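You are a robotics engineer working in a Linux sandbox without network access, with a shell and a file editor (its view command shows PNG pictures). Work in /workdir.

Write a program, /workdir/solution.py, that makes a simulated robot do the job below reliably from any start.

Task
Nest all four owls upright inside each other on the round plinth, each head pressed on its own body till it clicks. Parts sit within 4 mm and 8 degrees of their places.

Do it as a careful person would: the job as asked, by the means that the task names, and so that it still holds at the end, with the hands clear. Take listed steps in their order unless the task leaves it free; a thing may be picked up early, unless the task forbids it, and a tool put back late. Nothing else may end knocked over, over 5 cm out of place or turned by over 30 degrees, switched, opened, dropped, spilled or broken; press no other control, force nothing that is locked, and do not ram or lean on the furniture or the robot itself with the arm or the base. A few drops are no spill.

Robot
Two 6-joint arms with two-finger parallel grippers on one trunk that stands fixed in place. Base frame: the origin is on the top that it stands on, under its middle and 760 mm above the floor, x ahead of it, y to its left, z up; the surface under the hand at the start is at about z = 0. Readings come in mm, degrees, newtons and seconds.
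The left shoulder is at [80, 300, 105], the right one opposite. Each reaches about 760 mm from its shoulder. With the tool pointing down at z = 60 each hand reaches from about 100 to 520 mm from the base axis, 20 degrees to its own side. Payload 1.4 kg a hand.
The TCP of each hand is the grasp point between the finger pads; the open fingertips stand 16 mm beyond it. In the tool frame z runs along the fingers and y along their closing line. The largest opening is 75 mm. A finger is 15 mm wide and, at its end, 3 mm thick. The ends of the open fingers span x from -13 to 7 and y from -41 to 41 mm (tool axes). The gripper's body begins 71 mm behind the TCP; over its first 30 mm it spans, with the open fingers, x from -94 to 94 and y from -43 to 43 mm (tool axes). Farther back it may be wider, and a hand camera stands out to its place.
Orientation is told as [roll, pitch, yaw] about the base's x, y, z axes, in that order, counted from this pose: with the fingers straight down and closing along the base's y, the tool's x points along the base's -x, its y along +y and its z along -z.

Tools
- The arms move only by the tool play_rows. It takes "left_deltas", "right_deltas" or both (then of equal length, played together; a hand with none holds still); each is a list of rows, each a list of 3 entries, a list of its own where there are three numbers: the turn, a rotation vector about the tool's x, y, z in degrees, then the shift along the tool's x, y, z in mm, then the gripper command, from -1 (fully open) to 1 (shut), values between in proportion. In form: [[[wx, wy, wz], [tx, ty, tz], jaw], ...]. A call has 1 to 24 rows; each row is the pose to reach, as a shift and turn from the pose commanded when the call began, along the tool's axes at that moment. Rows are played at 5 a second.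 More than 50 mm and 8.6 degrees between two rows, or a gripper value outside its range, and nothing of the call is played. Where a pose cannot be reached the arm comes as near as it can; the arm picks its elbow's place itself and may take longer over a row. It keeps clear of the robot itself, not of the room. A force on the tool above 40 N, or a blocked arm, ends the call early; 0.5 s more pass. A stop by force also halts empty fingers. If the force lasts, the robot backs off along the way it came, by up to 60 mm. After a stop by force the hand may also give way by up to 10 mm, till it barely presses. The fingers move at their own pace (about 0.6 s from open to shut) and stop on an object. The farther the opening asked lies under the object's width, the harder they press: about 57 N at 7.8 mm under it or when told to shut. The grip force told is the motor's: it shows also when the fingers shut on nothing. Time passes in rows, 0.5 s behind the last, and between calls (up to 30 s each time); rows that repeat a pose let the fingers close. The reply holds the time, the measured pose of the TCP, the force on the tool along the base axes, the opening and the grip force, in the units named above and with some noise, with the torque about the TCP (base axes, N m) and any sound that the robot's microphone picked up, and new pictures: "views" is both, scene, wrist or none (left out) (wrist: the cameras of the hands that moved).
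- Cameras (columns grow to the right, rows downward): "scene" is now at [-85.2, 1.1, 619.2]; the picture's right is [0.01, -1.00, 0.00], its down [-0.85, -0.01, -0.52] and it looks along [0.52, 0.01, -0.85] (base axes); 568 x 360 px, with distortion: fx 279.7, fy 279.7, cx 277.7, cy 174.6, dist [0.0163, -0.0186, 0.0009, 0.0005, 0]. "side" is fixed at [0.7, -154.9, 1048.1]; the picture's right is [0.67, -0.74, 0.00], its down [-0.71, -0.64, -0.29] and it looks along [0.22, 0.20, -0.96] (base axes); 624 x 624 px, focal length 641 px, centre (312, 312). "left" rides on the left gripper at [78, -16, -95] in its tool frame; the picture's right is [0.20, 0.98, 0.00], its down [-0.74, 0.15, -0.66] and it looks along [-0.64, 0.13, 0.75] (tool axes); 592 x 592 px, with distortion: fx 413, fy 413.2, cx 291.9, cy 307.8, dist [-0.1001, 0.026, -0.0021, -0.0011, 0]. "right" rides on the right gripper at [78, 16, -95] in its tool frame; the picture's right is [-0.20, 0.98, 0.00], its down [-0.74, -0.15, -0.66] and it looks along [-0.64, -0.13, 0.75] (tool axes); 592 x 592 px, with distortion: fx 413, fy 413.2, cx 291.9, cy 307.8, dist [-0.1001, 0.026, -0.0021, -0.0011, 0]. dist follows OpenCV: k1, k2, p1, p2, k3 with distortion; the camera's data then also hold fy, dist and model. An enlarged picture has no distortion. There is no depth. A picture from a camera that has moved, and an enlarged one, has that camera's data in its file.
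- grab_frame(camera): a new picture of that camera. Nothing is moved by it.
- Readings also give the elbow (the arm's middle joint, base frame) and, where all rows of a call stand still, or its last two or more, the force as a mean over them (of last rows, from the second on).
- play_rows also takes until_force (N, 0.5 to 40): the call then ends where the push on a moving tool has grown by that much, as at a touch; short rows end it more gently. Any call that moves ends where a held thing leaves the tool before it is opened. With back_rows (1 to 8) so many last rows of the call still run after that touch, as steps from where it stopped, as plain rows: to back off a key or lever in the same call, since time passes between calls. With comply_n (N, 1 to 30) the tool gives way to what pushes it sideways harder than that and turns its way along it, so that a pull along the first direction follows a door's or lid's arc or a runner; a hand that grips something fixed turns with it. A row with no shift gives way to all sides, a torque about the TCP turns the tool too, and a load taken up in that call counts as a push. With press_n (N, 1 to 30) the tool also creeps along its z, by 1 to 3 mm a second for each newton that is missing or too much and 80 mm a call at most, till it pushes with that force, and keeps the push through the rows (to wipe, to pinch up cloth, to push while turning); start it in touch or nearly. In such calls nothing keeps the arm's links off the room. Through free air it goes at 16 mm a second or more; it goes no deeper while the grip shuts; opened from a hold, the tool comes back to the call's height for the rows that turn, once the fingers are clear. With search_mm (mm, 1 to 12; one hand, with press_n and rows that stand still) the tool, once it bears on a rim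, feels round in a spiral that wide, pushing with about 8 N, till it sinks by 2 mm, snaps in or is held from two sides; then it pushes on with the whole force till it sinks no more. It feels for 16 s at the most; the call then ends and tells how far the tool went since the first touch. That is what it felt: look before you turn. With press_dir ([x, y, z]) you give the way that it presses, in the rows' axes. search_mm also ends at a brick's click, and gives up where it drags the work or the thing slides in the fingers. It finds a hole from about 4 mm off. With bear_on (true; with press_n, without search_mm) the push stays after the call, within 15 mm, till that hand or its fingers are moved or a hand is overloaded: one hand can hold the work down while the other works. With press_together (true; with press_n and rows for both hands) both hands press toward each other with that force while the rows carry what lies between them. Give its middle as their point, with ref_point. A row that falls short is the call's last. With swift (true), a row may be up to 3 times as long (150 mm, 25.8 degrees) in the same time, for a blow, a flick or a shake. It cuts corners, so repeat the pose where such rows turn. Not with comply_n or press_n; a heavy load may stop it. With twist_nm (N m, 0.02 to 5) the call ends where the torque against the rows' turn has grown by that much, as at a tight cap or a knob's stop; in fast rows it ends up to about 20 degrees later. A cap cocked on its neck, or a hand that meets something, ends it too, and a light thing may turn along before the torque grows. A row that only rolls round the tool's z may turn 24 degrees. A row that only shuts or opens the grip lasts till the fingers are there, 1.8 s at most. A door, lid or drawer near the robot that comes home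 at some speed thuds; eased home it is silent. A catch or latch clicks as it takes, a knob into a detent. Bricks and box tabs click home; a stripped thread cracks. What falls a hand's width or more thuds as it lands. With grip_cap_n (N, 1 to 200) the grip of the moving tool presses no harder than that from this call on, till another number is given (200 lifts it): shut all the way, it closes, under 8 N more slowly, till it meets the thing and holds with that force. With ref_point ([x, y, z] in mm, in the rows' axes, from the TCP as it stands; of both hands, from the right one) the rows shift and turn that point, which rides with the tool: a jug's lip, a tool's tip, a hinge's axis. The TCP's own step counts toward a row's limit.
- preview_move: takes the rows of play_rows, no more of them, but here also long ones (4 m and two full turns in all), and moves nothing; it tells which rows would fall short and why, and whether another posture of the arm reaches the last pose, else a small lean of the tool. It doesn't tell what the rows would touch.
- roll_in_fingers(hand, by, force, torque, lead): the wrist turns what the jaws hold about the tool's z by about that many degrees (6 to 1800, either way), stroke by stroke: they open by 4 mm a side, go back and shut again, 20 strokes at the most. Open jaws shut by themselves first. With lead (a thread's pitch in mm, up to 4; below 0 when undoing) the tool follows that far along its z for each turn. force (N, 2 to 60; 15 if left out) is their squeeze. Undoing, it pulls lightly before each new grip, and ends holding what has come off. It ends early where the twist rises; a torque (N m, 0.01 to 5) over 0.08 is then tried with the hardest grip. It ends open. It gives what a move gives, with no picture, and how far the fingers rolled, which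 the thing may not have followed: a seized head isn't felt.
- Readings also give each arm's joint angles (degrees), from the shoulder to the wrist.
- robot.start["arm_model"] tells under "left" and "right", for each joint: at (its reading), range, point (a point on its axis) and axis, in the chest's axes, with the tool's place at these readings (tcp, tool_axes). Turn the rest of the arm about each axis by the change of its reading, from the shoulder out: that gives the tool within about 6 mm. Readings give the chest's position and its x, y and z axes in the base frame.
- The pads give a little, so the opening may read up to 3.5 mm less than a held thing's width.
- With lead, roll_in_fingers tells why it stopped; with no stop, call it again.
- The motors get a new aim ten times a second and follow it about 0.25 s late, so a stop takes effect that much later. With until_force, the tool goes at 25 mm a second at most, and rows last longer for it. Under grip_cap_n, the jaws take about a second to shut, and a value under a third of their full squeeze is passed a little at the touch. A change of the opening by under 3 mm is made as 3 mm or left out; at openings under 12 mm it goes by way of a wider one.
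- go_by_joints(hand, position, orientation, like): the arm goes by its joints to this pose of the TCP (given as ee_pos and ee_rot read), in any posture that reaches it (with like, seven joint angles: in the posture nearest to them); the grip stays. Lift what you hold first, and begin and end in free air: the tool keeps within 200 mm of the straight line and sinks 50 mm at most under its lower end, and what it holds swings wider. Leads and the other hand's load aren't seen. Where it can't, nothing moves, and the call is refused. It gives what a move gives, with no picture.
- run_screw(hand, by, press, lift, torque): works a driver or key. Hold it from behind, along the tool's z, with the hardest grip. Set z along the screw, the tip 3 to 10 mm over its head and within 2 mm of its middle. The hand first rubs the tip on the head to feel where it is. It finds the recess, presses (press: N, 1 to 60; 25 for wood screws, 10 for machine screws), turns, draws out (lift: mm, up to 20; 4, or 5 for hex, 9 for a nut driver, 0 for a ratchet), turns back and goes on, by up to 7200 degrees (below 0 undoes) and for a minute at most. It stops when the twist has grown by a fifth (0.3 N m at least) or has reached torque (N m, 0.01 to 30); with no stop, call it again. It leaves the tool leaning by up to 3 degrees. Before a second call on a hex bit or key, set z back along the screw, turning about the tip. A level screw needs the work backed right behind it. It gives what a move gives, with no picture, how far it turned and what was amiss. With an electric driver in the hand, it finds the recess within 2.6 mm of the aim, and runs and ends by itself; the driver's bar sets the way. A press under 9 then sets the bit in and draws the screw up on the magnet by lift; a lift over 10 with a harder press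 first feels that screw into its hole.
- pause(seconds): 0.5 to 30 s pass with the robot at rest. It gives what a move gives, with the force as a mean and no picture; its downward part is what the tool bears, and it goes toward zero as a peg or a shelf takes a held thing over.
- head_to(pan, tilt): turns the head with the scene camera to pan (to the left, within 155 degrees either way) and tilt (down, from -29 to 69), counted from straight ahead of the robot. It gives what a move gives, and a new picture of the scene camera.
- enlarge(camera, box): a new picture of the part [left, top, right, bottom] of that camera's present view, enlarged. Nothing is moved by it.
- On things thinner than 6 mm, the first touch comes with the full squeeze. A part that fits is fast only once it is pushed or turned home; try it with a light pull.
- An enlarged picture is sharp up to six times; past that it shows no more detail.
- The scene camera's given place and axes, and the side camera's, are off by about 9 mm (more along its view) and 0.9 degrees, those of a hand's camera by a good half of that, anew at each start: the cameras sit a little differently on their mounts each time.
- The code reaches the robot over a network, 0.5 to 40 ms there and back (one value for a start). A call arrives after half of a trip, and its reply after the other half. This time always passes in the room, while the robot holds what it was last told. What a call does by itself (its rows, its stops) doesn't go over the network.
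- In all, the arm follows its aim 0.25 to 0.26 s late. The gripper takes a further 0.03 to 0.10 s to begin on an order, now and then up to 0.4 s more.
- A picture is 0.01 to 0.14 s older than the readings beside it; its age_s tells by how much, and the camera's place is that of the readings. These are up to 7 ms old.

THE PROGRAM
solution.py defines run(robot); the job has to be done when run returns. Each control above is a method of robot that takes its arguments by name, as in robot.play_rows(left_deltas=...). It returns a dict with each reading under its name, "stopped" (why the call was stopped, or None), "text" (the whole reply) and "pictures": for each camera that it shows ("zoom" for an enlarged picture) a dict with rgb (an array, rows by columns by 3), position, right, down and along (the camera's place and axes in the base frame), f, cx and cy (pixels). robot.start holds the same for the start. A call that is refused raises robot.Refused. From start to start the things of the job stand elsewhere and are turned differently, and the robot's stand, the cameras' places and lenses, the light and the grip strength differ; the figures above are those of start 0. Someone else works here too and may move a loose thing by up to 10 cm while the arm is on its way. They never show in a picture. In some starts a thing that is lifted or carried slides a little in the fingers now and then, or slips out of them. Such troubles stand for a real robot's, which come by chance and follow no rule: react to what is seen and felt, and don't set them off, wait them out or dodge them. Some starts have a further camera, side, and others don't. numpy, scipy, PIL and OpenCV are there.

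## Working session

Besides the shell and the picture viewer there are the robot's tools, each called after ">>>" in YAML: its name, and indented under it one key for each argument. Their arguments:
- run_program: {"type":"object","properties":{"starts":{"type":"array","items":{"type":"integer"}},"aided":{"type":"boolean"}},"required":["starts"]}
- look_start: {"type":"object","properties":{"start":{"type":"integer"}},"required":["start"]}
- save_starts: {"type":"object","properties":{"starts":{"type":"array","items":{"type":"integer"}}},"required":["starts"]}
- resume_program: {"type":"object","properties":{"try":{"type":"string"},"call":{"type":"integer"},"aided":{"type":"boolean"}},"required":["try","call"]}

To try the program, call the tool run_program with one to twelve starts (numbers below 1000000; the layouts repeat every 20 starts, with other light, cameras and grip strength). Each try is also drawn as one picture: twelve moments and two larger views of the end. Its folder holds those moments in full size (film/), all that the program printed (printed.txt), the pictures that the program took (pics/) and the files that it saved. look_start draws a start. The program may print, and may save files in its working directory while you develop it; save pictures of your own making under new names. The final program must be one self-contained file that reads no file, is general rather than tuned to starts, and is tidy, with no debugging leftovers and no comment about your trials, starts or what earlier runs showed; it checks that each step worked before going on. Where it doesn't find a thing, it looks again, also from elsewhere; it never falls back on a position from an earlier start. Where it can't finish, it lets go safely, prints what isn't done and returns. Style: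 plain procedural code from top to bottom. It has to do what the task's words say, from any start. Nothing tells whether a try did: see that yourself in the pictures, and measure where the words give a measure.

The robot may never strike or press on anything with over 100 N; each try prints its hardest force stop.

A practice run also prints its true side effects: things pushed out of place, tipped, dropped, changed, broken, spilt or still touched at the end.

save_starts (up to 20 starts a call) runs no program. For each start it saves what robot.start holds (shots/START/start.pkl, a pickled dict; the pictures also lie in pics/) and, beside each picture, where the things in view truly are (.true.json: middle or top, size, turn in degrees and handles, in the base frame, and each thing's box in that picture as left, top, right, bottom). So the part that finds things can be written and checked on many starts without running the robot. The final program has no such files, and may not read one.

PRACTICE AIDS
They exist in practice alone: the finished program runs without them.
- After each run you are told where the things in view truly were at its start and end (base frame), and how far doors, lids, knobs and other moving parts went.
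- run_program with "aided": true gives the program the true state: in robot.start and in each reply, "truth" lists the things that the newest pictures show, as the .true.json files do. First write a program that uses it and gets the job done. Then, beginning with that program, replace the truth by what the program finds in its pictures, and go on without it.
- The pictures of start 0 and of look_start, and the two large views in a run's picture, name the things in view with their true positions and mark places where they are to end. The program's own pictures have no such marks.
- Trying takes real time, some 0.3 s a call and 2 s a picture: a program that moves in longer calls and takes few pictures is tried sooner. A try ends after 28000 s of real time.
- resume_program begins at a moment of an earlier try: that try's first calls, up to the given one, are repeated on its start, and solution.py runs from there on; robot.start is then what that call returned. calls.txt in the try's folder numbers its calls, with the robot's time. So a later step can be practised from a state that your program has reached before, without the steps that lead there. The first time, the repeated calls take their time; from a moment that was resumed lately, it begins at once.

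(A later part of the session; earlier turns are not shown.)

>>> run_program:
  starts: [3000,3011,3033,3054,3075,3097,3118,3139,3143,3164,3196,3209]
  aided: false

```text
start 3000: the program ran to its end; ended at 1393 s after 1287 calls; force stops 0; side effects: none; picture: runs/051_start3000/film.png
truly, at the start (base frame, mm): large owl body middle [348.0, -235.0, 32.0], turned -105.0 degrees; medium owl body middle [228.0, -101.0, 28.0], turned 88.0 degrees; small owl body middle [326.0, -101.0, 24.0], turned 38.0 degrees; baby owl middle [280.0, -195.0, 30.0], turned 149.0 degrees; large owl head middle [257.0, 287.0, 34.0], turned -105.0 degrees; medium owl head middle [282.0, 110.0, 26.0], turned -64.0 degrees; small owl head middle [202.0, 154.0, 25.0], turned -10.0 degrees; milk jug middle [445.0, 405.0, 50.0], turned -170.0 degrees; owl body board middle [300.0, -185.0, 4.0], turned -90.0 degrees; teapot lid middle [599.0, 283.0, 129.0], turned 110.0 degrees; leaflet middle [585.0, -210.0, 133.0], turned -90.0 degrees; teapot middle [600.0, 280.0, 59.0], turned 110.0 degrees; owl head board middle [223.0, 213.0, 4.0], turned -83.0 degrees; poetry book middle [350.0, -510.0, 33.0], turned 85.0 degrees; travel book middle [350.0, -510.0, 12.0], turned 98.0 degrees; sugar bowl lid middle [530.0, 80.0, 76.0], turned 90.0 degrees
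truly, at the end (base frame, mm): large owl body middle [301.0, 10.0, 37.0], turned 52.0 degrees; medium owl body middle [300.0, 10.0, 37.0], turned 85.0 degrees; small owl body middle [300.0, 11.0, 37.0], turned 55.0 degrees; baby owl middle [299.0, 11.0, 47.0], turned -167.0 degrees; large owl head middle [301.0, 10.0, 84.0], turned 127.0 degrees; medium owl head middle [300.0, 10.0, 75.0], turned -78.0 degrees; small owl head middle [300.0, 11.0, 66.0], turned 39.0 degrees; kettle lid middle [534.0, 546.0, 215.0], turned to -0.0 degrees (shut 0.0, open 82.0); water jug middle [290.0, 620.0, 105.0], turned 110.0 degrees; milk jug middle [445.0, 405.0, 50.0], turned -170.0 degrees; poetry book middle [350.0, -510.0, 33.0], turned 85.0 degrees; travel book middle [350.0, -510.0, 12.0], turned 98.0 degrees; kettle middle [507.0, 553.0, 114.0], turned 165.0 degrees; owl head board middle [223.0, 213.0, 4.0], turned -83.0 degrees; teapot lid middle [599.0, 283.0, 129.0], turned 110.0 degrees; owl body board middle [300.0, -185.0, 4.0], turned -90.0 degrees
truly, parts that move: kettle lid turns from 0 (shut) to 82 (open) degrees: -0 at the start, -0 to -0 on the way, -0 at the end
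large body: the right arm stopped: stopped in row 7 (right hand): the held thing left the tool; the commanded pose is now the measured one
large body: it is not in its place
large body: it is not in its place
large body: the right hand has no way there
large body: the plinth is not where it was
large body: the right arm stopped: stopped in row 5 (right hand): the held thing left the tool; the commanded pose is now the measured one
large body: it is not in its place
large body: the large body is not where it was
small head: the left arm stopped: stopped in row 7 (left hand): the held thing left the tool; the commanded pose is now the measured one
small head: the fingers did not close on the small head
small head: the fingers did not close on the small head
All four owls are nested, and each head has clicked.

start 3011: the program ran to its end; ended at 494 s after 612 calls; force stops 0; side effects: none; picture: runs/051_start3011/film.png
truly, at the start (base frame, mm): large owl body middle [271.0, -248.0, 32.0], turned 159.0 degrees; medium owl body middle [211.0, -128.0, 24.0], turned 173.0 degrees; small owl body middle [340.0, -140.0, 24.0], turned -90.0 degrees; baby owl middle [278.0, -159.0, 30.0], turned -103.0 degrees; large owl head middle [258.0, 300.0, 35.0], turned -173.0 degrees; medium owl head middle [264.0, 101.0, 27.0], turned 31.0 degrees; small owl head middle [188.0, 232.0, 22.0], turned -31.0 degrees; milk jug middle [445.0, 405.0, 50.0], turned -170.0 degrees; owl body board middle [300.0, -185.0, 4.0], turned -90.0 degrees; teapot lid middle [599.0, 283.0, 129.0], turned 110.0 degrees; owl head board middle [237.0, 215.0, 4.0], turned -90.0 degrees; teapot middle [600.0, 280.0, 59.0], turned 110.0 degrees; leaflet middle [602.0,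 -199.0, 133.0], turned -92.0 degrees; poetry book middle [350.0, -510.0, 33.0], turned 85.0 degrees; travel book middle [350.0, -510.0, 12.0], turned 98.0 degrees; sugar bowl lid middle [530.0, 80.0, 76.0], turned 90.0 degrees
truly, at the end (base frame, mm): large owl body middle [301.0, 10.0, 37.0], turned -136.0 degrees; medium owl body middle [301.0, 10.0, 37.0], turned 144.0 degrees; large owl head middle [301.0, 10.0, 84.0], turned 125.0 degrees; medium owl head middle [301.0, 10.0, 75.0], turned 30.0 degrees; small owl head middle [301.0, 10.0, 66.0], turned -108.0 degrees; kettle lid middle [534.0, 546.0, 215.0], turned to -0.0 degrees (shut 0.0, open 82.0); water jug middle [290.0, 620.0, 105.0], turned 110.0 degrees; poetry book middle [350.0, -510.0, 33.0], turned 85.0 degrees; travel book middle [350.0, -510.0, 12.0], turned 98.0 degrees; milk jug middle [445.0, 405.0, 50.0], turned -170.0 degrees; kettle middle [507.0, 553.0, 114.0], turned 165.0 degrees; owl head board middle [237.0, 215.0, 4.0], turned -90.0 degrees; owl body board middle [300.0, -185.0, 4.0], turned -90.0 degrees; teapot lid middle [599.0, 283.0, 129.0], turned 110.0 degrees
truly, parts that move: kettle lid turns from 0 (shut) to 82 (open) degrees: -0 at the start, -0 to -0 on the way, -0 at the end
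small head: it is not in its place
small head: the fingers did not close on the small head
small head: it is not in its place
small head: the fingers did not close on the small head
All four owls are nested, and each head has clicked.

start 3033: the program ran to its end; ended at 378 s after 483 calls; force stops 0; side effects: none; picture: runs/051_start3033/film.png
truly, at the start (base frame, mm): large owl body middle [378.0, -225.0, 32.0], turned 128.0 degrees; medium owl body middle [332.0, -322.0, 28.0], turned 137.0 degrees; small owl body middle [257.0, -318.0, 24.0], turned -15.0 degrees; baby owl middle [254.0, -249.0, 30.0], turned -36.0 degrees; large owl head middle [215.0, 211.0, 35.0], turned -23.0 degrees; medium owl head middle [257.0, 57.0, 28.0], turned -139.0 degrees; small owl head middle [212.0, 135.0, 25.0], turned -135.0 degrees; milk jug middle [445.0, 355.0, 50.0], turned -170.0 degrees; owl body board middle [305.0, -230.0, 4.0], turned -86.0 degrees; leaflet middle [587.0, -258.0, 133.0], turned -90.0 degrees; teapot lid middle [599.0, 233.0, 129.0], turned 110.0 degrees; teapot middle [600.0, 230.0, 59.0], turned 110.0 degrees; owl head board middle [230.0, 169.0, 4.0], turned -89.0 degrees; kettle middle [507.0, 503.0, 114.0], turned 165.0 degrees; kettle lid middle [534.0, 496.0, 215.0], turned to -0.0 degrees (shut 0.0, open 82.0); kettle base middle [537.0, 495.0, 12.0], turned 165.0 degrees
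truly, at the end (base frame, mm): large owl body middle [300.0, -41.0, 37.0], turned 157.0 degrees; medium owl body middle [300.0, -41.0, 37.0], turned -177.0 degrees; small owl body middle [300.0, -41.0, 37.0], turned 39.0 degrees; baby owl middle [300.0, -42.0, 47.0], turned 9.0 degrees; large owl head middle [300.0, -41.0, 84.0], turned -82.0 degrees; medium owl head middle [300.0, -41.0, 75.0], turned -141.0 degrees; small owl head middle [300.0, -41.0, 66.0], turned -135.0 degrees; water jug middle [290.0, 570.0, 105.0], turned 110.0 degrees; kettle lid middle [534.0, 496.0, 215.0], turned to -0.0 degrees (shut 0.0, open 82.0); poetry book middle [350.0, -560.0, 33.0], turned 85.0 degrees; milk jug middle [445.0, 355.0, 50.0], turned -170.0 degrees; kettle middle [507.0, 503.0, 114.0], turned 165.0 degrees; travel book middle [350.0, -560.0, 12.0], turned 98.0 degrees; owl body board middle [305.0, -230.0, 4.0], turned -86.0 degrees; owl head board middle [230.0, 169.0, 4.0], turned -89.0 degrees; kettle switch middle [509.0, 603.0, 38.0], turned to 0.0 degrees (shut 0.0, open 14.0)
truly, parts that move: kettle lid turns from 0 (shut) to 82 (open) degrees: -0 at the start, -0 to -0 on the way, -0 at the end; kettle switch turns from 0 (shut) to 14 (open) degrees: 0 at the start, 0 to 0 on the way, 0 at the end
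All four owls are nested, and each head has clicked.

start 3054: the program ran to its end; ended at 384 s after 529 calls; force stops 0; side effects: none; picture: runs/051_start3054/film.png
truly, at the start (base frame, mm): large owl body middle [316.0, -177.0, 32.0], turned 156.0 degrees; medium owl body middle [160.0, -213.0, 24.0], turned 89.0 degrees; small owl body middle [183.0, -143.0, 24.0], turned -170.0 degrees; baby owl middle [229.0, -168.0, 30.0], turned 93.0 degrees; large owl head middle [196.0, 254.0, 35.0], turned -77.0 degrees; medium owl head middle [227.0, 67.0, 28.0], turned 21.0 degrees; small owl head middle [144.0, 158.0, 23.0], turned 42.0 degrees; milk jug middle [395.0, 355.0, 50.0], turned -170.0 degrees; teapot lid middle [549.0, 233.0, 129.0], turned 110.0 degrees; leaflet middle [565.0, -241.0, 133.0], turned -90.0 degrees; teapot middle [550.0, 230.0, 59.0], turned 110.0 degrees; owl body board middle [250.0, -235.0, 4.0], turned -90.0 degrees; kettle middle [457.0, 503.0, 114.0], turned 165.0 degrees; kettle lid middle [484.0, 496.0, 215.0], turned to -0.0 degrees (shut 0.0, open 82.0); kettle base middle [487.0, 495.0, 12.0], turned 165.0 degrees; owl head board middle [187.0, 165.0, 4.0], turned -90.0 degrees
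truly, at the end (base frame, mm): large owl body middle [250.0, -41.0, 37.0], turned -176.0 degrees; medium owl body middle [249.0, -41.0, 37.0], turned 145.0 degrees; small owl body middle [250.0, -41.0, 37.0], turned -169.0 degrees; baby owl middle [251.0, -40.0, 47.0], turned 111.0 degrees; large owl head middle [250.0, -41.0, 84.0], turned -168.0 degrees; medium owl head middle [249.0, -41.0, 75.0], turned 4.0 degrees; small owl head middle [250.0, -41.0, 66.0], turned 2.0 degrees; kettle lid middle [484.0, 496.0, 215.0], turned to -0.0 degrees (shut 0.0, open 82.0); water jug middle [240.0, 570.0, 105.0], turned 110.0 degrees; kettle middle [457.0, 503.0, 114.0], turned 165.0 degrees; poetry book middle [300.0, -560.0, 33.0], turned 85.0 degrees; milk jug middle [395.0, 355.0, 50.0], turned -170.0 degrees; travel book middle [300.0, -560.0, 12.0], turned 98.0 degrees; owl body board middle [250.0, -235.0, 4.0], turned -90.0 degrees; kettle switch middle [459.0, 603.0, 38.0], turned to 0.0 degrees (shut 0.0, open 14.0); teapot lid middle [549.0, 233.0, 129.0], turned 110.0 degrees
truly, parts that move: kettle lid turns from 0 (shut) to 82 (open) degrees: -0 at the start, -0 to -0 on the way, -0 at the end; kettle switch turns from 0 (shut) to 14 (open) degrees: 0 at the start, 0 to 0 on the way, 0 at the end
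All four owls are nested, and each head has clicked.

start 3075: the program ran to its end; ended at 1053 s after 1442 calls; force stops 0; side effects: none; picture: runs/051_start3075/film.png
truly, at the start (base frame, mm): large owl body middle [341.0, -219.0, 32.0], turned 100.0 degrees; medium owl body middle [240.0, -198.0, 28.0], turned -121.0 degrees; small owl body middle [329.0, -57.0, 24.0], turned -101.0 degrees; baby owl middle [372.0, -136.0, 30.0], turned -132.0 degrees; large owl head middle [189.0, 386.0, 31.0], turned -109.0 degrees; medium owl head middle [254.0, 196.0, 30.0], turned -63.0 degrees; small owl head middle [224.0, 277.0, 25.0], turned -84.0 degrees; milk jug middle [445.0, 455.0, 50.0], turned -170.0 degrees; poetry book middle [350.0, -460.0, 33.0], turned 85.0 degrees; owl head board middle [237.0, 265.0, 4.0], turned -90.0 degrees; travel book middle [350.0, -460.0, 12.0], turned 98.0 degrees; teapot lid middle [599.0, 333.0, 129.0], turned 110.0 degrees; sugar bowl lid middle [530.0, 130.0, 76.0], turned 90.0 degrees; teapot middle [600.0, 330.0, 59.0], turned 110.0 degrees; owl body board middle [303.0, -132.0, 4.0], turned -91.0 degrees; sugar bowl middle [530.0, 130.0, 33.0], turned 90.0 degrees
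truly, at the end (base frame, mm): large owl body middle [299.0, 60.0, 37.0], turned 151.0 degrees; large owl head middle [392.0, 106.0, 29.0], turned -30.0 degrees; medium owl head middle [299.0, 60.0, 75.0], turned -95.0 degrees; poetry book middle [350.0, -460.0, 33.0], turned 85.0 degrees; kettle lid middle [534.0, 596.0, 215.0], turned to -0.0 degrees (shut 0.0, open 82.0); travel book middle [350.0, -460.0, 12.0], turned 98.0 degrees; water jug middle [290.0, 670.0, 105.0], turned 110.0 degrees; milk jug middle [445.0, 455.0, 50.0], turned -170.0 degrees; owl head board middle [237.0, 265.0, 4.0], turned -90.0 degrees; kettle middle [507.0, 603.0, 114.0], turned 165.0 degrees; teapot lid middle [599.0, 333.0, 129.0], turned 110.0 degrees
truly, parts that move: kettle lid turns from 0 (shut) to 82 (open) degrees: -0 at the start, -0 to -0 on the way, -0 at the end; kettle switch turns from 0 (shut) to 14 (open) degrees: 0 at the start, 0 to 0 on the way, 0 at the end
large head: the large head is not where it was
large head: it is not in its place
large head: it is not in its place
large head: the large head sits badly in the fingers
large head: it is not in its place
large head: it is not in its place
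large head: the large head sits badly in the fingers
large head: it is not in its place
large head: it is not in its place
large head: the large head sits badly in the fingers
large head: it is not in its place
large head: it is not in its place
large head: the left arm stopped: stopped in row 8 (left hand): the held thing left the tool; the commanded pose is now the measured one
large head: it is not in its place
large head: it is not in its place
large head: the left arm stopped: stopped in row 1 (left hand): the held thing left the tool; the commanded pose is now the measured one
Not done: large head

start 3097: the program ran to its end; ended at 322 s after 440 calls; force stops 0; side effects: none; picture: runs/051_start3097/film.png
truly, at the start (base frame, mm): large owl body middle [311.0, -239.0, 30.0], turned 170.0 degrees; medium owl body middle [196.0, -28.0, 25.0], turned -58.0 degrees; small owl body middle [295.0, -46.0, 24.0], turned 47.0 degrees; baby owl middle [240.0, -172.0, 30.0], turned -78.0 degrees; large owl head middle [235.0, 356.0, 32.0], turned 155.0 degrees; medium owl head middle [187.0, 187.0, 30.0], turned -90.0 degrees; small owl head middle [144.0, 252.0, 23.0], turned -6.0 degrees; teapot lid middle [549.0, 333.0, 129.0], turned 110.0 degrees; teapot middle [550.0, 330.0, 59.0], turned 110.0 degrees; milk jug middle [395.0, 455.0, 50.0], turned -170.0 degrees; sugar bowl lid middle [480.0, 130.0, 76.0], turned 90.0 degrees; leaflet middle [550.0, -165.0, 133.0], turned -88.0 degrees; sugar bowl middle [480.0, 130.0, 33.0], turned 90.0 degrees; poetry book middle [300.0, -460.0, 33.0], turned 85.0 degrees; travel book middle [300.0, -460.0, 12.0], turned 98.0 degrees; owl head board middle [187.0, 265.0, 4.0], turned -90.0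 degrees
truly, at the end (base frame, mm): large owl body middle [249.0, 61.0, 37.0], turned -113.0 degrees; medium owl body middle [249.0, 61.0, 37.0], turned -73.0 degrees; small owl body middle [250.0, 61.0, 37.0], turned 62.0 degrees; baby owl middle [251.0, 62.0, 47.0], turned -49.0 degrees; large owl head middle [235.0, 356.0, 32.0], turned 155.0 degrees; medium owl head middle [187.0, 187.0, 30.0], turned -90.0 degrees; small owl head middle [144.0, 253.0, 23.0], turned -6.0 degrees; kettle lid middle [484.0, 596.0, 215.0], turned to -0.0 degrees (shut 0.0, open 82.0); poetry book middle [300.0, -460.0, 33.0], turned 85.0 degrees; milk jug middle [395.0, 455.0, 50.0], turned -170.0 degrees; water jug middle [240.0, 670.0, 105.0], turned 110.0 degrees; travel book middle [300.0, -460.0, 12.0], turned 98.0 degrees; teapot lid middle [549.0, 333.0, 129.0], turned 110.0 degrees; kettle middle [457.0, 603.0, 114.0], turned 165.0 degrees; owl head board middle [187.0, 265.0, 4.0], turned -90.0 degrees; teapot middle [550.0, 330.0, 59.0], turned 110.0 degrees
truly, parts that move: kettle lid turns from 0 (shut) to 82 (open) degrees: -0 at the start, -0 to -0 on the way, -0 at the end
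 hands: something is in the way of the right hand
while clearing the hands: something is in the way of the right hand
while clearing the hands: something is in the way of the right hand
small head: something is in the way of the right hand
while clearing the hands: something is in the way of the right hand
while clearing the hands: something is in the way of the right hand
while clearing the hands: something is in the way of the right hand
small head: something is in the way of the right hand
while clearing the hands: something is in the way of the right hand
while clearing the hands: something is in the way of the right hand
while clearing the hands: something is in the way of the right hand
small head: something is in the way of the right hand
while clearing the hands: something is in the way of the right hand
while clearing the hands: something is in the way of the right hand
while clearing the hands: something is in the way of the right hand
small head: something is in the way of the right hand
while clearing the hands: something is in the way of the right hand
while clearing the hands: something is in the way of the right hand
while clearing the hands: something is in the way of the right hand
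small head: something is in the way of the right hand
while clearing the hands: something is in the way of the right hand
while clearing the hands: something is in the way of the right hand
while clearing the hands: something is in the way of the right hand
small head: something is in the way of the right hand
while clearing the hands: something is in the way of the right hand
while clearing the hands: something is in the way of the right hand
while clearing the hands: something is in the way of the right hand
small head: something is in the way of the right hand
while clearing the hands: something is in the way of the right hand
while clearing the hands: something is in the way of the right hand
while clearing the hands: something is in the way of the right hand
small head: something is in the way of the right hand
while clearing the hands: something is in the way of the right hand
while clearing the hands: something is in the way of the right hand
while clearing the hands: something is in the way of the right hand
while clearing the hands: something is in the way of the right hand
while clearing the hands: something is in the way of the right hand
while clearing the hands: something is in the way of the right hand
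Not done: small head, medium head, large head

start 3118: the program ran to its end; ended at 372 s after 497 calls; force stops 0; side effects: none; picture: runs/051_start3118/film.png
truly, at the start (base frame, mm): large owl body middle [346.0, -281.0, 32.0], turned 16.0 degrees; medium owl body middle [232.0, -231.0, 25.0], turned -126.0 degrees; small owl body middle [373.0, -176.0, 24.0], turned 24.0 degrees; baby owl middle [267.0, -336.0, 30.0], turned 8.0 degrees; large owl head middle [283.0, 246.0, 33.0], turned 119.0 degrees; medium owl head middle [272.0, 85.0, 27.0], turned 104.0 degrees; small owl head middle [251.0, 175.0, 25.0], turned 177.0 degrees; milk jug middle [445.0, 355.0, 50.0], turned -170.0 degrees; owl body board middle [318.0, -251.0, 4.0], turned -96.0 degrees; leaflet middle [582.0, -249.0, 133.0], turned -89.0 degrees; teapot lid middle [599.0, 233.0, 129.0], turned 110.0 degrees; teapot middle [600.0, 230.0, 59.0], turned 110.0 degrees; owl head board middle [232.0, 164.0, 4.0], turned -95.0 degrees; kettle middle [507.0, 503.0, 114.0], turned 165.0 degrees; kettle base middle [537.0, 495.0, 12.0], turned 165.0 degrees; poetry book middle [350.0, -560.0, 33.0], turned 85.0 degrees
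truly, at the end (base frame, mm): large owl body middle [301.0, -39.0, 37.0], turned 60.0 degrees; medium owl body middle [301.0, -39.0, 37.0], turned -168.0 degrees; small owl body middle [300.0, -40.0, 37.0], turned 53.0 degrees; baby owl middle [301.0, -39.0, 47.0], turned 87.0 degrees; large owl head middle [301.0, -39.0, 84.0], turned 61.0 degrees; medium owl head middle [301.0, -39.0, 75.0], turned 81.0 degrees; small owl head middle [300.0, -40.0, 66.0], turned -169.0 degrees; water jug middle [290.0, 570.0, 105.0], turned 110.0 degrees; kettle lid middle [534.0, 496.0, 215.0], turned to -0.0 degrees (shut 0.0, open 82.0); poetry book middle [350.0, -560.0, 33.0], turned 85.0 degrees; milk jug middle [445.0, 355.0, 50.0], turned -170.0 degrees; kettle middle [507.0, 503.0, 114.0], turned 165.0 degrees; travel book middle [350.0, -560.0, 12.0], turned 98.0 degrees; owl body board middle [318.0, -251.0, 4.0], turned -96.0 degrees; kettle switch middle [509.0, 603.0, 38.0], turned to 0.0 degrees (shut 0.0, open 14.0); owl head board middle [232.0, 164.0, 4.0], turned -95.0 degrees
truly, parts that move: kettle lid turns from 0 (shut) to 82 (open) degrees: -0 at the start, -0 to -0 on the way, -0 at the end; kettle switch turns from 0 (shut) to 14 (open) degrees: 0 at the start, 0 to 0 on the way, 0 at the end
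All four owls are nested, and each head has clicked.

start 3139: the program ran to its end; ended at 645 s after 757 calls; force stops 0; side effects: none; picture: runs/051_start3139/film.png
truly, at the start (base frame, mm): large owl body middle [313.0, -350.0, 32.0], turned 180.0 degrees; medium owl body middle [202.0, -225.0, 28.0], turned -172.0 degrees; small owl body middle [269.0, -288.0, 24.0], turned -2.0 degrees; baby owl middle [263.0, -236.0, 30.0], turned 128.0 degrees; large owl head middle [234.0, 172.0, 33.0], turned 174.0 degrees; medium owl head middle [176.0, 20.0, 30.0], turned -94.0 degrees; small owl head middle [192.0, 81.0, 25.0], turned 60.0 degrees; milk jug middle [395.0, 305.0, 50.0], turned -170.0 degrees; leaflet middle [560.0, -305.0, 133.0], turned -90.0 degrees; kettle middle [457.0, 453.0, 114.0], turned 165.0 degrees; owl body board middle [251.0, -263.0, 4.0], turned -89.0 degrees; teapot lid middle [549.0, 183.0, 129.0], turned 110.0 degrees; kettle lid middle [484.0, 446.0, 215.0], turned to -0.0 degrees (shut 0.0, open 82.0); kettle base middle [487.0, 445.0, 12.0], turned 165.0 degrees; teapot middle [550.0, 180.0, 59.0], turned 110.0 degrees; water jug middle [240.0, 520.0, 105.0], turned 110.0 degrees
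truly, at the end (base frame, mm): large owl body middle [250.0, -91.0, 37.0], turned -26.0 degrees; medium owl body middle [250.0, -91.0, 37.0], turned -128.0 degrees; small owl body middle [249.0, -91.0, 37.0], turned 100.0 degrees; baby owl middle [249.0, -92.0, 47.0], turned 84.0 degrees; large owl head middle [250.0, -91.0, 84.0], turned 144.0 degrees; medium owl head middle [250.0, -91.0, 75.0], turned -94.0 degrees; small owl head middle [249.0, -91.0, 66.0], turned 79.0 degrees; kettle lid middle [484.0, 446.0, 215.0], turned to -0.0 degrees (shut 0.0, open 82.0); water jug middle [240.0, 520.0, 105.0], turned 110.0 degrees; kettle middle [457.0, 453.0, 114.0], turned 165.0 degrees; milk jug middle [395.0, 305.0, 50.0], turned -170.0 degrees; poetry book middle [300.0, -610.0, 33.0], turned 85.0 degrees; owl body board middle [251.0, -263.0, 4.0], turned -89.0 degrees; kettle switch middle [459.0, 553.0, 38.0], turned to 0.0 degrees (shut 0.0, open 14.0); travel book middle [300.0, -610.0, 12.0], turned 98.0 degrees; kettle base middle [487.0, 445.0, 12.0], turned 165.0 degrees
truly, parts that move: kettle lid turns from 0 (shut) to 82 (open) degrees: -0 at the start, -0 to -0 on the way, -0 at the end; kettle switch turns from 0 (shut) to 14 (open) degrees: 0 at the start, 0 to 0 on the way, 0 at the end
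large body: the right arm stopped: stopped in row 6 (right hand): the held thing left the tool; the commanded pose is now the measured one
baby: the right arm stopped: stopped in row 6 (right hand): the held thing left the tool; the commanded pose is now the measured one
All four owls are nested, and each head has clicked.

start 3143: the program ran to its end; ended at 497 s after 609 calls; force stops 0; side effects: none; picture: runs/051_start3143/film.png
truly, at the start (base frame, mm): large owl body middle [318.0, -263.0, 32.0], turned -21.0 degrees; medium owl body middle [221.0, -150.0, 28.0], turned -111.0 degrees; small owl body middle [325.0, -187.0, 24.0], turned 84.0 degrees; baby owl middle [130.0, -215.0, 12.0], turned -70.0 degrees; large owl head middle [187.0, 240.0, 35.0], turned -90.0 degrees; medium owl head middle [187.0, 87.0, 30.0], turned -90.0 degrees; small owl head middle [201.0, 176.0, 25.0], turned -99.0 degrees; milk jug middle [395.0, 355.0, 50.0], turned -170.0 degrees; leaflet middle [554.0, -252.0, 133.0], turned -93.0 degrees; teapot lid middle [549.0, 233.0, 129.0], turned 110.0 degrees; teapot middle [550.0, 230.0, 59.0], turned 110.0 degrees; owl body board middle [256.0, -225.0, 4.0], turned -84.0 degrees; kettle middle [457.0, 503.0, 114.0], turned 165.0 degrees; kettle lid middle [484.0, 496.0, 215.0], turned to -0.0 degrees (shut 0.0, open 82.0); kettle base middle [487.0, 495.0, 12.0], turned 165.0 degrees; owl head board middle [187.0, 165.0, 4.0], turned -90.0 degrees
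truly, at the end (base frame, mm): large owl body middle [250.0, -39.0, 37.0], turned 55.0 degrees; medium owl body middle [251.0, -39.0, 37.0], turned -96.0 degrees; small owl body middle [250.0, -40.0, 37.0], turned 103.0 degrees; baby owl middle [250.0, -40.0, 47.0], turned 60.0 degrees; large owl head middle [250.0, -39.0, 84.0], turned -164.0 degrees; medium owl head middle [251.0, -39.0, 75.0], turned -88.0 degrees; small owl head middle [250.0, -40.0, 66.0], turned -73.0 degrees; kettle lid middle [484.0, 496.0, 215.0], turned to -0.0 degrees (shut 0.0, open 82.0); water jug middle [240.0, 570.0, 105.0], turned 110.0 degrees; kettle middle [457.0, 503.0, 114.0], turned 165.0 degrees; milk jug middle [395.0, 355.0, 50.0], turned -170.0 degrees; poetry book middle [300.0, -560.0, 33.0], turned 85.0 degrees; travel book middle [300.0, -560.0, 12.0], turned 98.0 degrees; owl body board middle [256.0, -225.0, 4.0], turned -84.0 degrees; teapot lid middle [549.0, 233.0, 129.0], turned 110.0 degrees; kettle switch middle [459.0, 603.0, 38.0], turned to 0.0 degrees (shut 0.0, open 14.0)
truly, parts that move: kettle lid turns from 0 (shut) to 82 (open) degrees: -0 at the start, -0 to -0 on the way, -0 at the end; kettle switch turns from 0 (shut) to 14 (open) degrees: 0 at the start, 0 to 0 on the way, 0 at the end
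large body: the large body is not where it was
while clearing the hands: the right arm stopped: stopped in row 1 (right hand): the held thing left the tool; the commanded pose is now the measured one
All four owls are nested, and each head has clicked.

start 3164: the program ran to its end; ended at 452 s after 583 calls; force stops 0; side effects: none; picture: runs/051_start3164/film.png
truly, at the start (base frame, mm): large owl body middle [204.0, -392.0, 29.0], turned -12.0 degrees; medium owl body middle [209.0, -221.0, 28.0], turned 89.0 degrees; small owl body middle [304.0, -274.0, 24.0], turned 104.0 degrees; baby owl middle [203.0, -291.0, 30.0], turned -93.0 degrees; large owl head middle [142.0, 207.0, 32.0], turned 9.0 degrees; medium owl head middle [213.0, 37.0, 30.0], turned 116.0 degrees; small owl head middle [187.0, 109.0, 25.0], turned -90.0 degrees; milk jug middle [395.0, 305.0, 50.0], turned -170.0 degrees; leaflet middle [527.0, -295.0, 133.0], turned -93.0 degrees; kettle middle [457.0, 453.0, 114.0], turned 165.0 degrees; owl body board middle [262.0, -282.0, 4.0], turned -90.0 degrees; teapot lid middle [549.0, 183.0, 129.0], turned 110.0 degrees; kettle lid middle [484.0, 446.0, 215.0], turned to -0.0 degrees (shut 0.0, open 82.0); kettle base middle [487.0, 445.0, 12.0], turned 165.0 degrees; teapot middle [550.0, 180.0, 59.0], turned 110.0 degrees; water jug middle [240.0, 520.0, 105.0], turned 110.0 degrees
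truly, at the end (base frame, mm): large owl body middle [250.0, -89.0, 37.0], turned 92.0 degrees; medium owl body middle [251.0, -90.0, 37.0], turned 132.0 degrees; small owl body middle [251.0, -89.0, 37.0], turned 150.0 degrees; baby owl middle [250.0, -90.0, 47.0], turned -19.0 degrees; large owl head middle [250.0, -89.0, 84.0], turned -63.0 degrees; medium owl head middle [251.0, -90.0, 75.0], turned 115.0 degrees; small owl head middle [251.0, -89.0, 66.0], turned -92.0 degrees; kettle lid middle [484.0, 446.0, 215.0], turned to -0.0 degrees (shut 0.0, open 82.0); water jug middle [240.0, 520.0, 105.0], turned 110.0 degrees; kettle middle [457.0, 453.0, 114.0], turned 165.0 degrees; milk jug middle [395.0, 305.0, 50.0], turned -170.0 degrees; kettle switch middle [459.0, 553.0, 38.0], turned to 0.0 degrees (shut 0.0, open 14.0); poetry book middle [300.0, -610.0, 33.0], turned 85.0 degrees; owl body board middle [262.0, -282.0, 4.0], turned -90.0 degrees; kettle base middle [487.0, 445.0, 12.0], turned 165.0 degrees; travel book middle [300.0, -610.0, 12.0], turned 98.0 degrees
truly, parts that move: kettle lid turns from 0 (shut) to 82 (open) degrees: -0 at the start, -0 to -0 on the way, -0 at the end; kettle switch turns from 0 (shut) to 14 (open) degrees: 0 at the start, 0 to 0 on the way, 0 at the end
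All four owls are nested, and each head has clicked.

start 3196: the program ran to its end; ended at 582 s after 702 calls; force stops 0; side effects: none; picture: runs/051_start3196/film.png
truly, at the start (base frame, mm): large owl body middle [257.0, -140.0, 32.0], turned -77.0 degrees; medium owl body middle [274.0, 33.0, 28.0], turned -46.0 degrees; small owl body middle [408.0, -88.0, 18.0], turned -81.0 degrees; baby owl middle [261.0, -41.0, 30.0], turned 175.0 degrees; large owl head middle [212.0, 440.0, 35.0], turned -86.0 degrees; medium owl head middle [223.0, 287.0, 30.0], turned -86.0 degrees; small owl head middle [218.0, 359.0, 25.0], turned -86.0 degrees; poetry book middle [350.0, -360.0, 33.0], turned 85.0 degrees; travel book middle [350.0, -360.0, 12.0], turned 98.0 degrees; sugar bowl lid middle [530.0, 230.0, 76.0], turned 90.0 degrees; sugar bowl middle [530.0, 230.0, 33.0], turned 90.0 degrees; owl plinth middle [300.0, 160.0, 9.0], turned -90.0 degrees; owl head board middle [217.0, 365.0, 4.0], turned -86.0 degrees; teapot lid middle [599.0, 433.0, 129.0], turned 110.0 degrees; teapot middle [600.0, 430.0, 59.0], turned 110.0 degrees; milk jug middle [445.0, 555.0, 50.0], turned -170.0 degrees
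truly, at the end (base frame, mm): large owl body middle [300.0, 160.0, 37.0], turned -63.0 degrees; medium owl body middle [300.0, 160.0, 37.0], turned -33.0 degrees; small owl body middle [300.0, 160.0, 37.0], turned -58.0 degrees; baby owl middle [300.0, 159.0, 47.0], turned 111.0 degrees; large owl head middle [300.0, 160.0, 84.0], turned -175.0 degrees; medium owl head middle [300.0, 160.0, 75.0], turned -145.0 degrees; small owl head middle [300.0, 160.0, 66.0], turned -177.0 degrees; poetry book middle [350.0, -360.0, 33.0], turned 85.0 degrees; travel book middle [350.0, -360.0, 12.0], turned 98.0 degrees; owl head board middle [217.0, 365.0, 4.0], turned -86.0 degrees; milk jug middle [445.0, 555.0, 50.0], turned -170.0 degrees; kettle lid middle [534.0, 696.0, 215.0], turned to -0.0 degrees (shut 0.0, open 82.0); teapot lid middle [599.0, 433.0, 129.0], turned 110.0 degrees; napkin middle [329.0, -640.0, 2.0], its own corners [[437.0, -734.0, 1.0], [437.0, -728.0, 2.0], [430.0, -730.0, 3.0], [427.0, -733.0, 4.0]], 26% lying open; water jug middle [290.0, 770.0, 105.0], turned 110.0 degrees; sugar bowl lid middle [530.0, 230.0, 76.0], turned 90.0 degrees
truly, parts that move: kettle lid turns from 0 (shut) to 82 (open) degrees: -0 at the start, -0 to -0 on the way, -0 at the end
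baby: the baby is not where it was
All four owls are nested, and each head has clicked.

start 3209: the program ran to its end; ended at 423 s after 280 calls; force stops 0; side effects: owl body0 is still touched; picture: runs/051_start3209/film.png
truly, at the start (base frame, mm): large owl body middle [318.0, -315.0, 32.0], turned 88.0 degrees; medium owl body middle [301.0, -150.0, 28.0], turned -14.0 degrees; small owl body middle [330.0, -234.0, 24.0], turned 92.0 degrees; baby owl middle [410.0, -222.0, 12.0], turned -94.0 degrees; large owl head middle [261.0, 286.0, 32.0], turned -80.0 degrees; medium owl head middle [245.0, 44.0, 27.0], turned 89.0 degrees; small owl head middle [214.0, 192.0, 25.0], turned -58.0 degrees; milk jug middle [445.0, 355.0, 50.0], turned -170.0 degrees; owl body board middle [300.0, -235.0, 4.0], turned -90.0 degrees; leaflet middle [582.0, -283.0, 133.0], turned -89.0 degrees; teapot lid middle [599.0, 233.0, 129.0], turned 110.0 degrees; teapot middle [600.0, 230.0, 59.0], turned 110.0 degrees; kettle middle [507.0, 503.0, 114.0], turned 165.0 degrees; owl head board middle [230.0, 166.0, 4.0], turned -95.0 degrees; kettle base middle [537.0, 495.0, 12.0], turned 165.0 degrees; poetry book middle [350.0, -560.0, 33.0], turned 85.0 degrees
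truly, at the end (base frame, mm): large owl body middle [272.0, -432.0, 357.0], turned 50.0 degrees; medium owl body middle [301.0, -150.0, 28.0], turned -14.0 degrees; small owl body middle [330.0, -234.0, 24.0], turned 92.0 degrees; baby owl middle [410.0, -222.0, 12.0], turned -94.0 degrees; large owl head middle [261.0, 286.0, 32.0], turned -80.0 degrees; medium owl head middle [245.0, 44.0, 27.0], turned 89.0 degrees; small owl head middle [214.0, 192.0, 25.0], turned -58.0 degrees; water jug middle [290.0, 570.0, 105.0], turned 110.0 degrees; kettle lid middle [534.0, 496.0, 215.0], turned to -0.0 degrees (shut 0.0, open 82.0); milk jug middle [445.0, 355.0, 50.0], turned -170.0 degrees; poetry book middle [350.0, -560.0, 33.0], turned 85.0 degrees; kettle middle [507.0, 503.0, 114.0], turned 165.0 degrees; travel book middle [350.0, -560.0, 12.0], turned 98.0 degrees; owl body board middle [300.0, -235.0, 4.0], turned -90.0 degrees; owl head board middle [230.0, 166.0, 4.0], turned -95.0 degrees; kettle switch middle [509.0, 603.0, 38.0], turned to 0.0 degrees (shut 0.0, open 14.0)
truly, parts that move: kettle lid turns from 0 (shut) to 82 (open) degrees: -0 at the start, -0 to -0 on the way, -0 at the end; kettle switch turns from 0 (shut) to 14 (open) degrees: 0 at the start, 0 to 0 on the way, 0 at the end
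large body: the right arm stopped: stopped in row 5 (right hand): the held thing left the tool; the commanded pose is now the measured one
large body: it is not in its place
large body: it is not in its place
large body: it is not in its place
Not done: large body, medium body, small body, baby, small head, medium head, large head
```

```bash
cd /workdir; ls runs/051_start3209 runs/051_start3209/film; ls runs/051_start3209/pics | wc -l; head -70 runs/051_start3209/calls.txt | cut -c1-200
```

```text
runs/051_start3209:
calls.txt
film
film.png
pics
printed.txt
solution.py

runs/051_start3209/film:
00_0s.png
01_23s.png
02_45s.png
03_69s.png
04_98s.png
05_123s.png
06_160s.png
07_203s.png
08_254s.png
09_288s.png
10_347s.png
11_423s.png
306
1 0.6 s preview_move
2 2.5 s play_rows
3 2.6 s preview_move
4 4.3 s play_rows
5 5.0 s go_by_joints
6 5.0 s preview_move
7 7.3 s play_rows
8 7.3 s grab_frame
9 7.7 s preview_move
10 10.4 s play_rows
11 11.2 s go_by_joints
12 12.3 s head_to
13 12.3 s enlarge
14 12.3 s enlarge
15 12.3 s enlarge
16 22.8 s enlarge
17 24.2 s enlarge
18 26.1 s preview_move
19 26.1 s preview_move
20 26.1 s preview_move
21 28.2 s play_rows
22 28.2 s enlarge
23 28.5 s preview_move
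24 28.5 s preview_move
25 29.6 s play_rows
26 29.6 s enlarge
27 30.6 s play_rows
28 31.3 s play_rows
29 32.4 s play_rows
30 33.1 s play_rows
31 33.1 s enlarge
32 33.9 s play_rows
33 35.4 s play_rows
34 36.7 s play_rows
35 36.7 s preview_move
36 37.4 s play_rows
37 37.4 s preview_move
38 38.1 s play_rows
39 39.2 s play_rows
40 39.9 s play_rows
41 40.7 s play_rows
42 41.4 s play_rows
43 42.1 s play_rows
44 42.8 s play_rows
45 43.5 s play_rows
46 44.2 s play_rows
47 44.9 s play_rows
48 45.6 s play_rows
49 46.4 s play_rows
50 47.1 s play_rows
51 52.6 s play_rows
52 53.8 s play_rows
53 54.9 s play_rows
54 54.9 s preview_move
55 55.6 s play_rows
56 56.3 s go_by_joints
57 56.3 s preview_move
58 57.2 s play_rows
59 57.2 s preview_move
60 59.5 s play_rows
61 59.6 s preview_move
62 61.1 s play_rows
63 61.8 s go_by_joints
64 62.8 s head_to
65 62.8 s enlarge
66 62.8 s enlarge
67 62.8 s enlarge
68 69.4 s enlarge
69 70.4 s enlarge
70 72.7 s enlarge
```

View /workdir/runs/051_start3209/film.png

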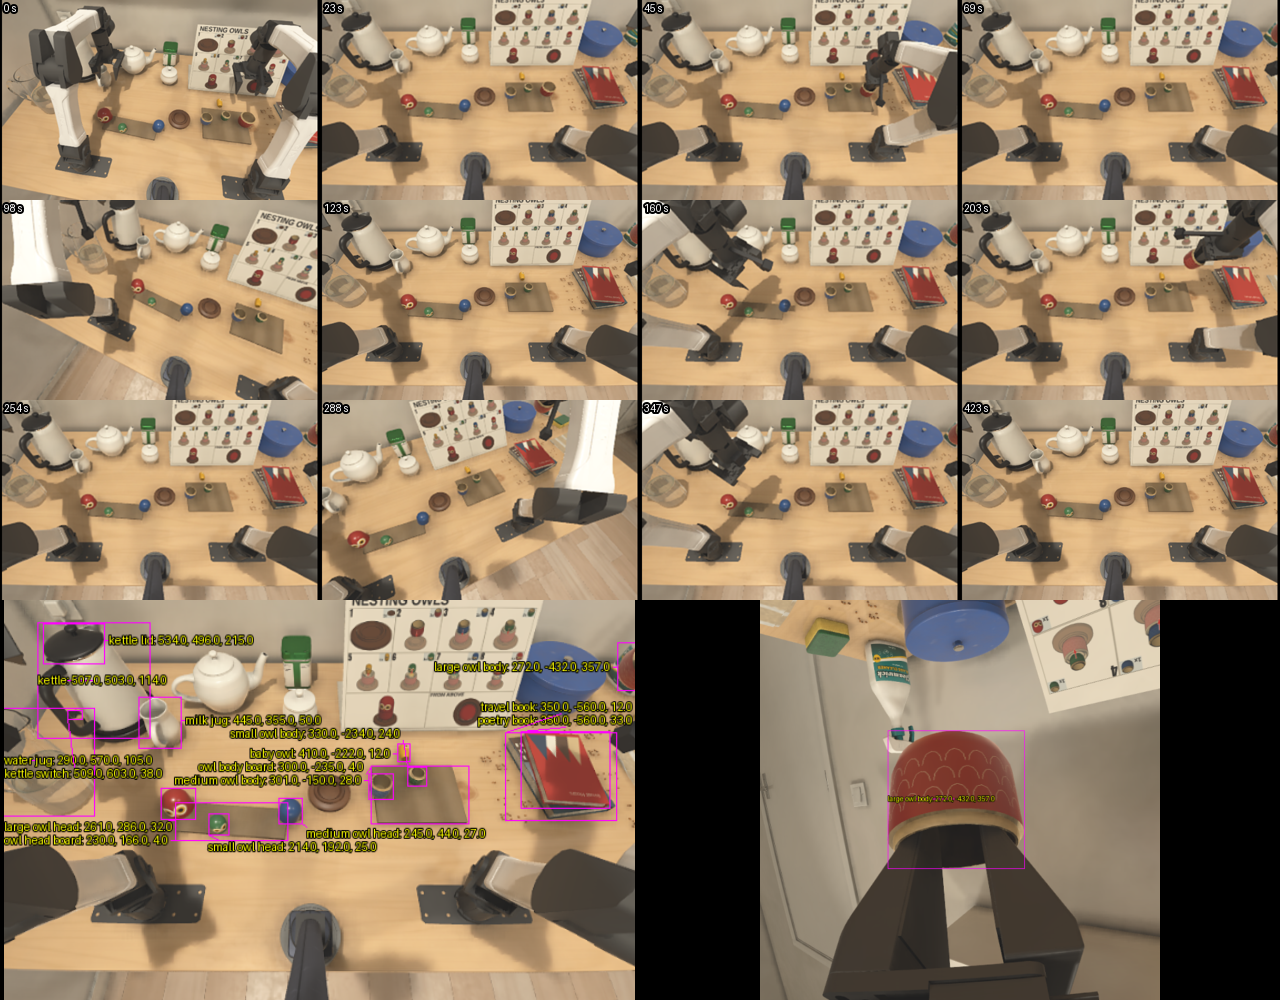

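View /workdir/runs/051_start3097/film.png

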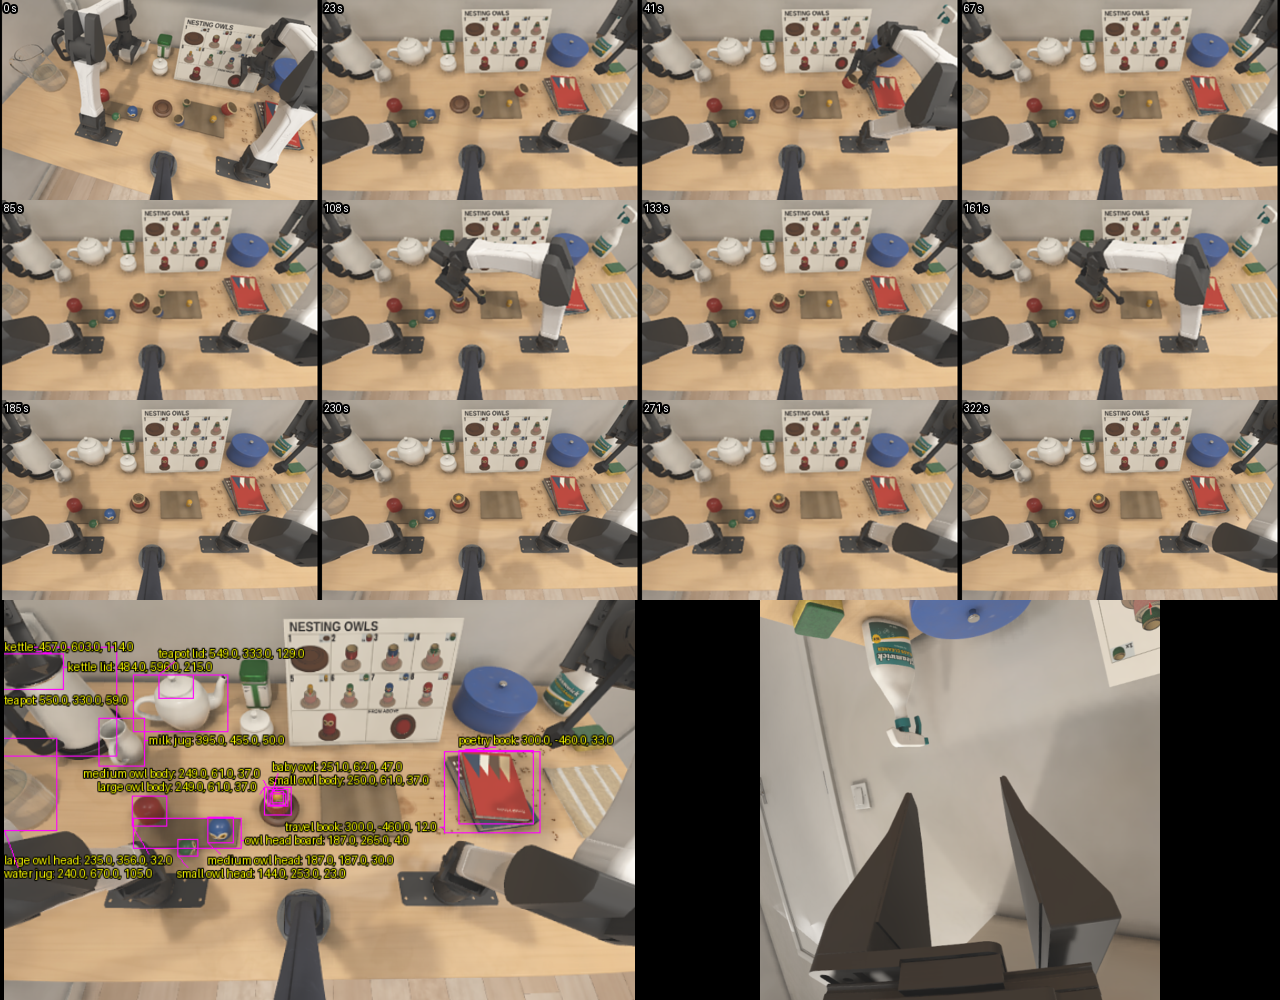

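```bash
cd /workdir; head -8 runs/051_start3097/printed.txt; ls runs/051_start3097/pics | tail -12; sed -n 225,320p runs/051_start3097/calls.txt | awk '{printf "%s:%s:%s  ", $1,$2,$4}'
```

```text
small head: the right arm stopped: out of reach
while clearing the hands: something is in the way of the right hand
while clearing the hands: something is in the way of the right hand
while clearing the hands: something is in the way of the right hand
small head: something is in the way of the right hand
while clearing the hands: something is in the way of the right hand
while clearing the hands: something is in the way of the right hand
while clearing the hands: something is in the way of the right hand
271_zoom.json
271_zoom.png
272_zoom.json
272_zoom.png
286_zoom.json
286_zoom.png
316_zoom.json
316_zoom.png
320_zoom.json
320_zoom.png
329_zoom.json
329_zoom.png
225:208.9:enlarge  226:209.9:play_rows  227:210.7:play_rows  228:210.7:enlarge  229:211.5:play_rows  230:212.5:play_rows  231:213.8:play_rows  232:213.9:preview_move  233:218.4:play_rows  234:219.2:go_by_joints  235:219.3:preview_move  236:224.2:play_rows  237:224.2:enlarge  238:224.7:preview_move  239:227.9:play_rows  240:228.6:go_by_joints  241:229.7:head_to  242:229.7:enlarge  243:229.8:enlarge  244:229.8:enlarge  245:232.6:enlarge  246:235.4:preview_move  247:235.5:preview_move  248:235.5:preview_move  249:235.6:preview_move  250:235.6:preview_move  251:235.6:preview_move  252:235.7:preview_move  253:235.7:preview_move  254:235.8:preview_move  255:235.9:preview_move  256:241.2:play_rows  257:242.9:play_rows  258:243.0:enlarge  259:245.8:preview_move  260:245.8:preview_move  261:245.9:preview_move  262:245.9:preview_move  263:245.9:preview_move  264:246.0:preview_move  265:247.5:preview_move  266:247.6:preview_move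  267:247.6:preview_move  268:247.6:preview_move  269:247.7:preview_move  270:247.7:preview_move  271:249.3:preview_move  272:249.4:preview_move  273:249.4:preview_move  274:249.5:preview_move  275:249.5:preview_move  276:249.6:preview_move  277:249.6:preview_move  278:249.6:preview_move  279:249.7:preview_move  280:249.7:preview_move  281:249.8:preview_move  282:249.8:preview_move  283:249.8:preview_move  284:249.9:preview_move  285:249.9:preview_move  286:250.0:preview_move  287:251.5:play_rows  288:251.5:enlarge  289:251.8:preview_move  290:251.8:preview_move  291:253.2:play_rows  292:253.2:enlarge  293:254.4:play_rows  294:255.2:play_rows  295:256.0:play_rows  296:256.8:play_rows  297:257.5:play_rows  298:258.2:play_rows  299:259.0:play_rows  300:259.0:enlarge  301:260.1:play_rows  302:260.8:play_rows  303:260.8:preview_move  304:261.6:play_rows  305:262.3:go_by_joints  306:262.4:preview_move  307:263.3:play_rows  308:263.4:preview_move  309:268.8:play_rows  310:271.1:play_rows  311:271.2:preview_move  312:271.9:play_rows  313:271.9:preview_move  314:272.7:play_rows  315:272.7:preview_move  316:273.5:play_rows  317:273.5:preview_move  318:274.3:play_rows  319:274.3:preview_move  320:275.1:play_rows  
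```

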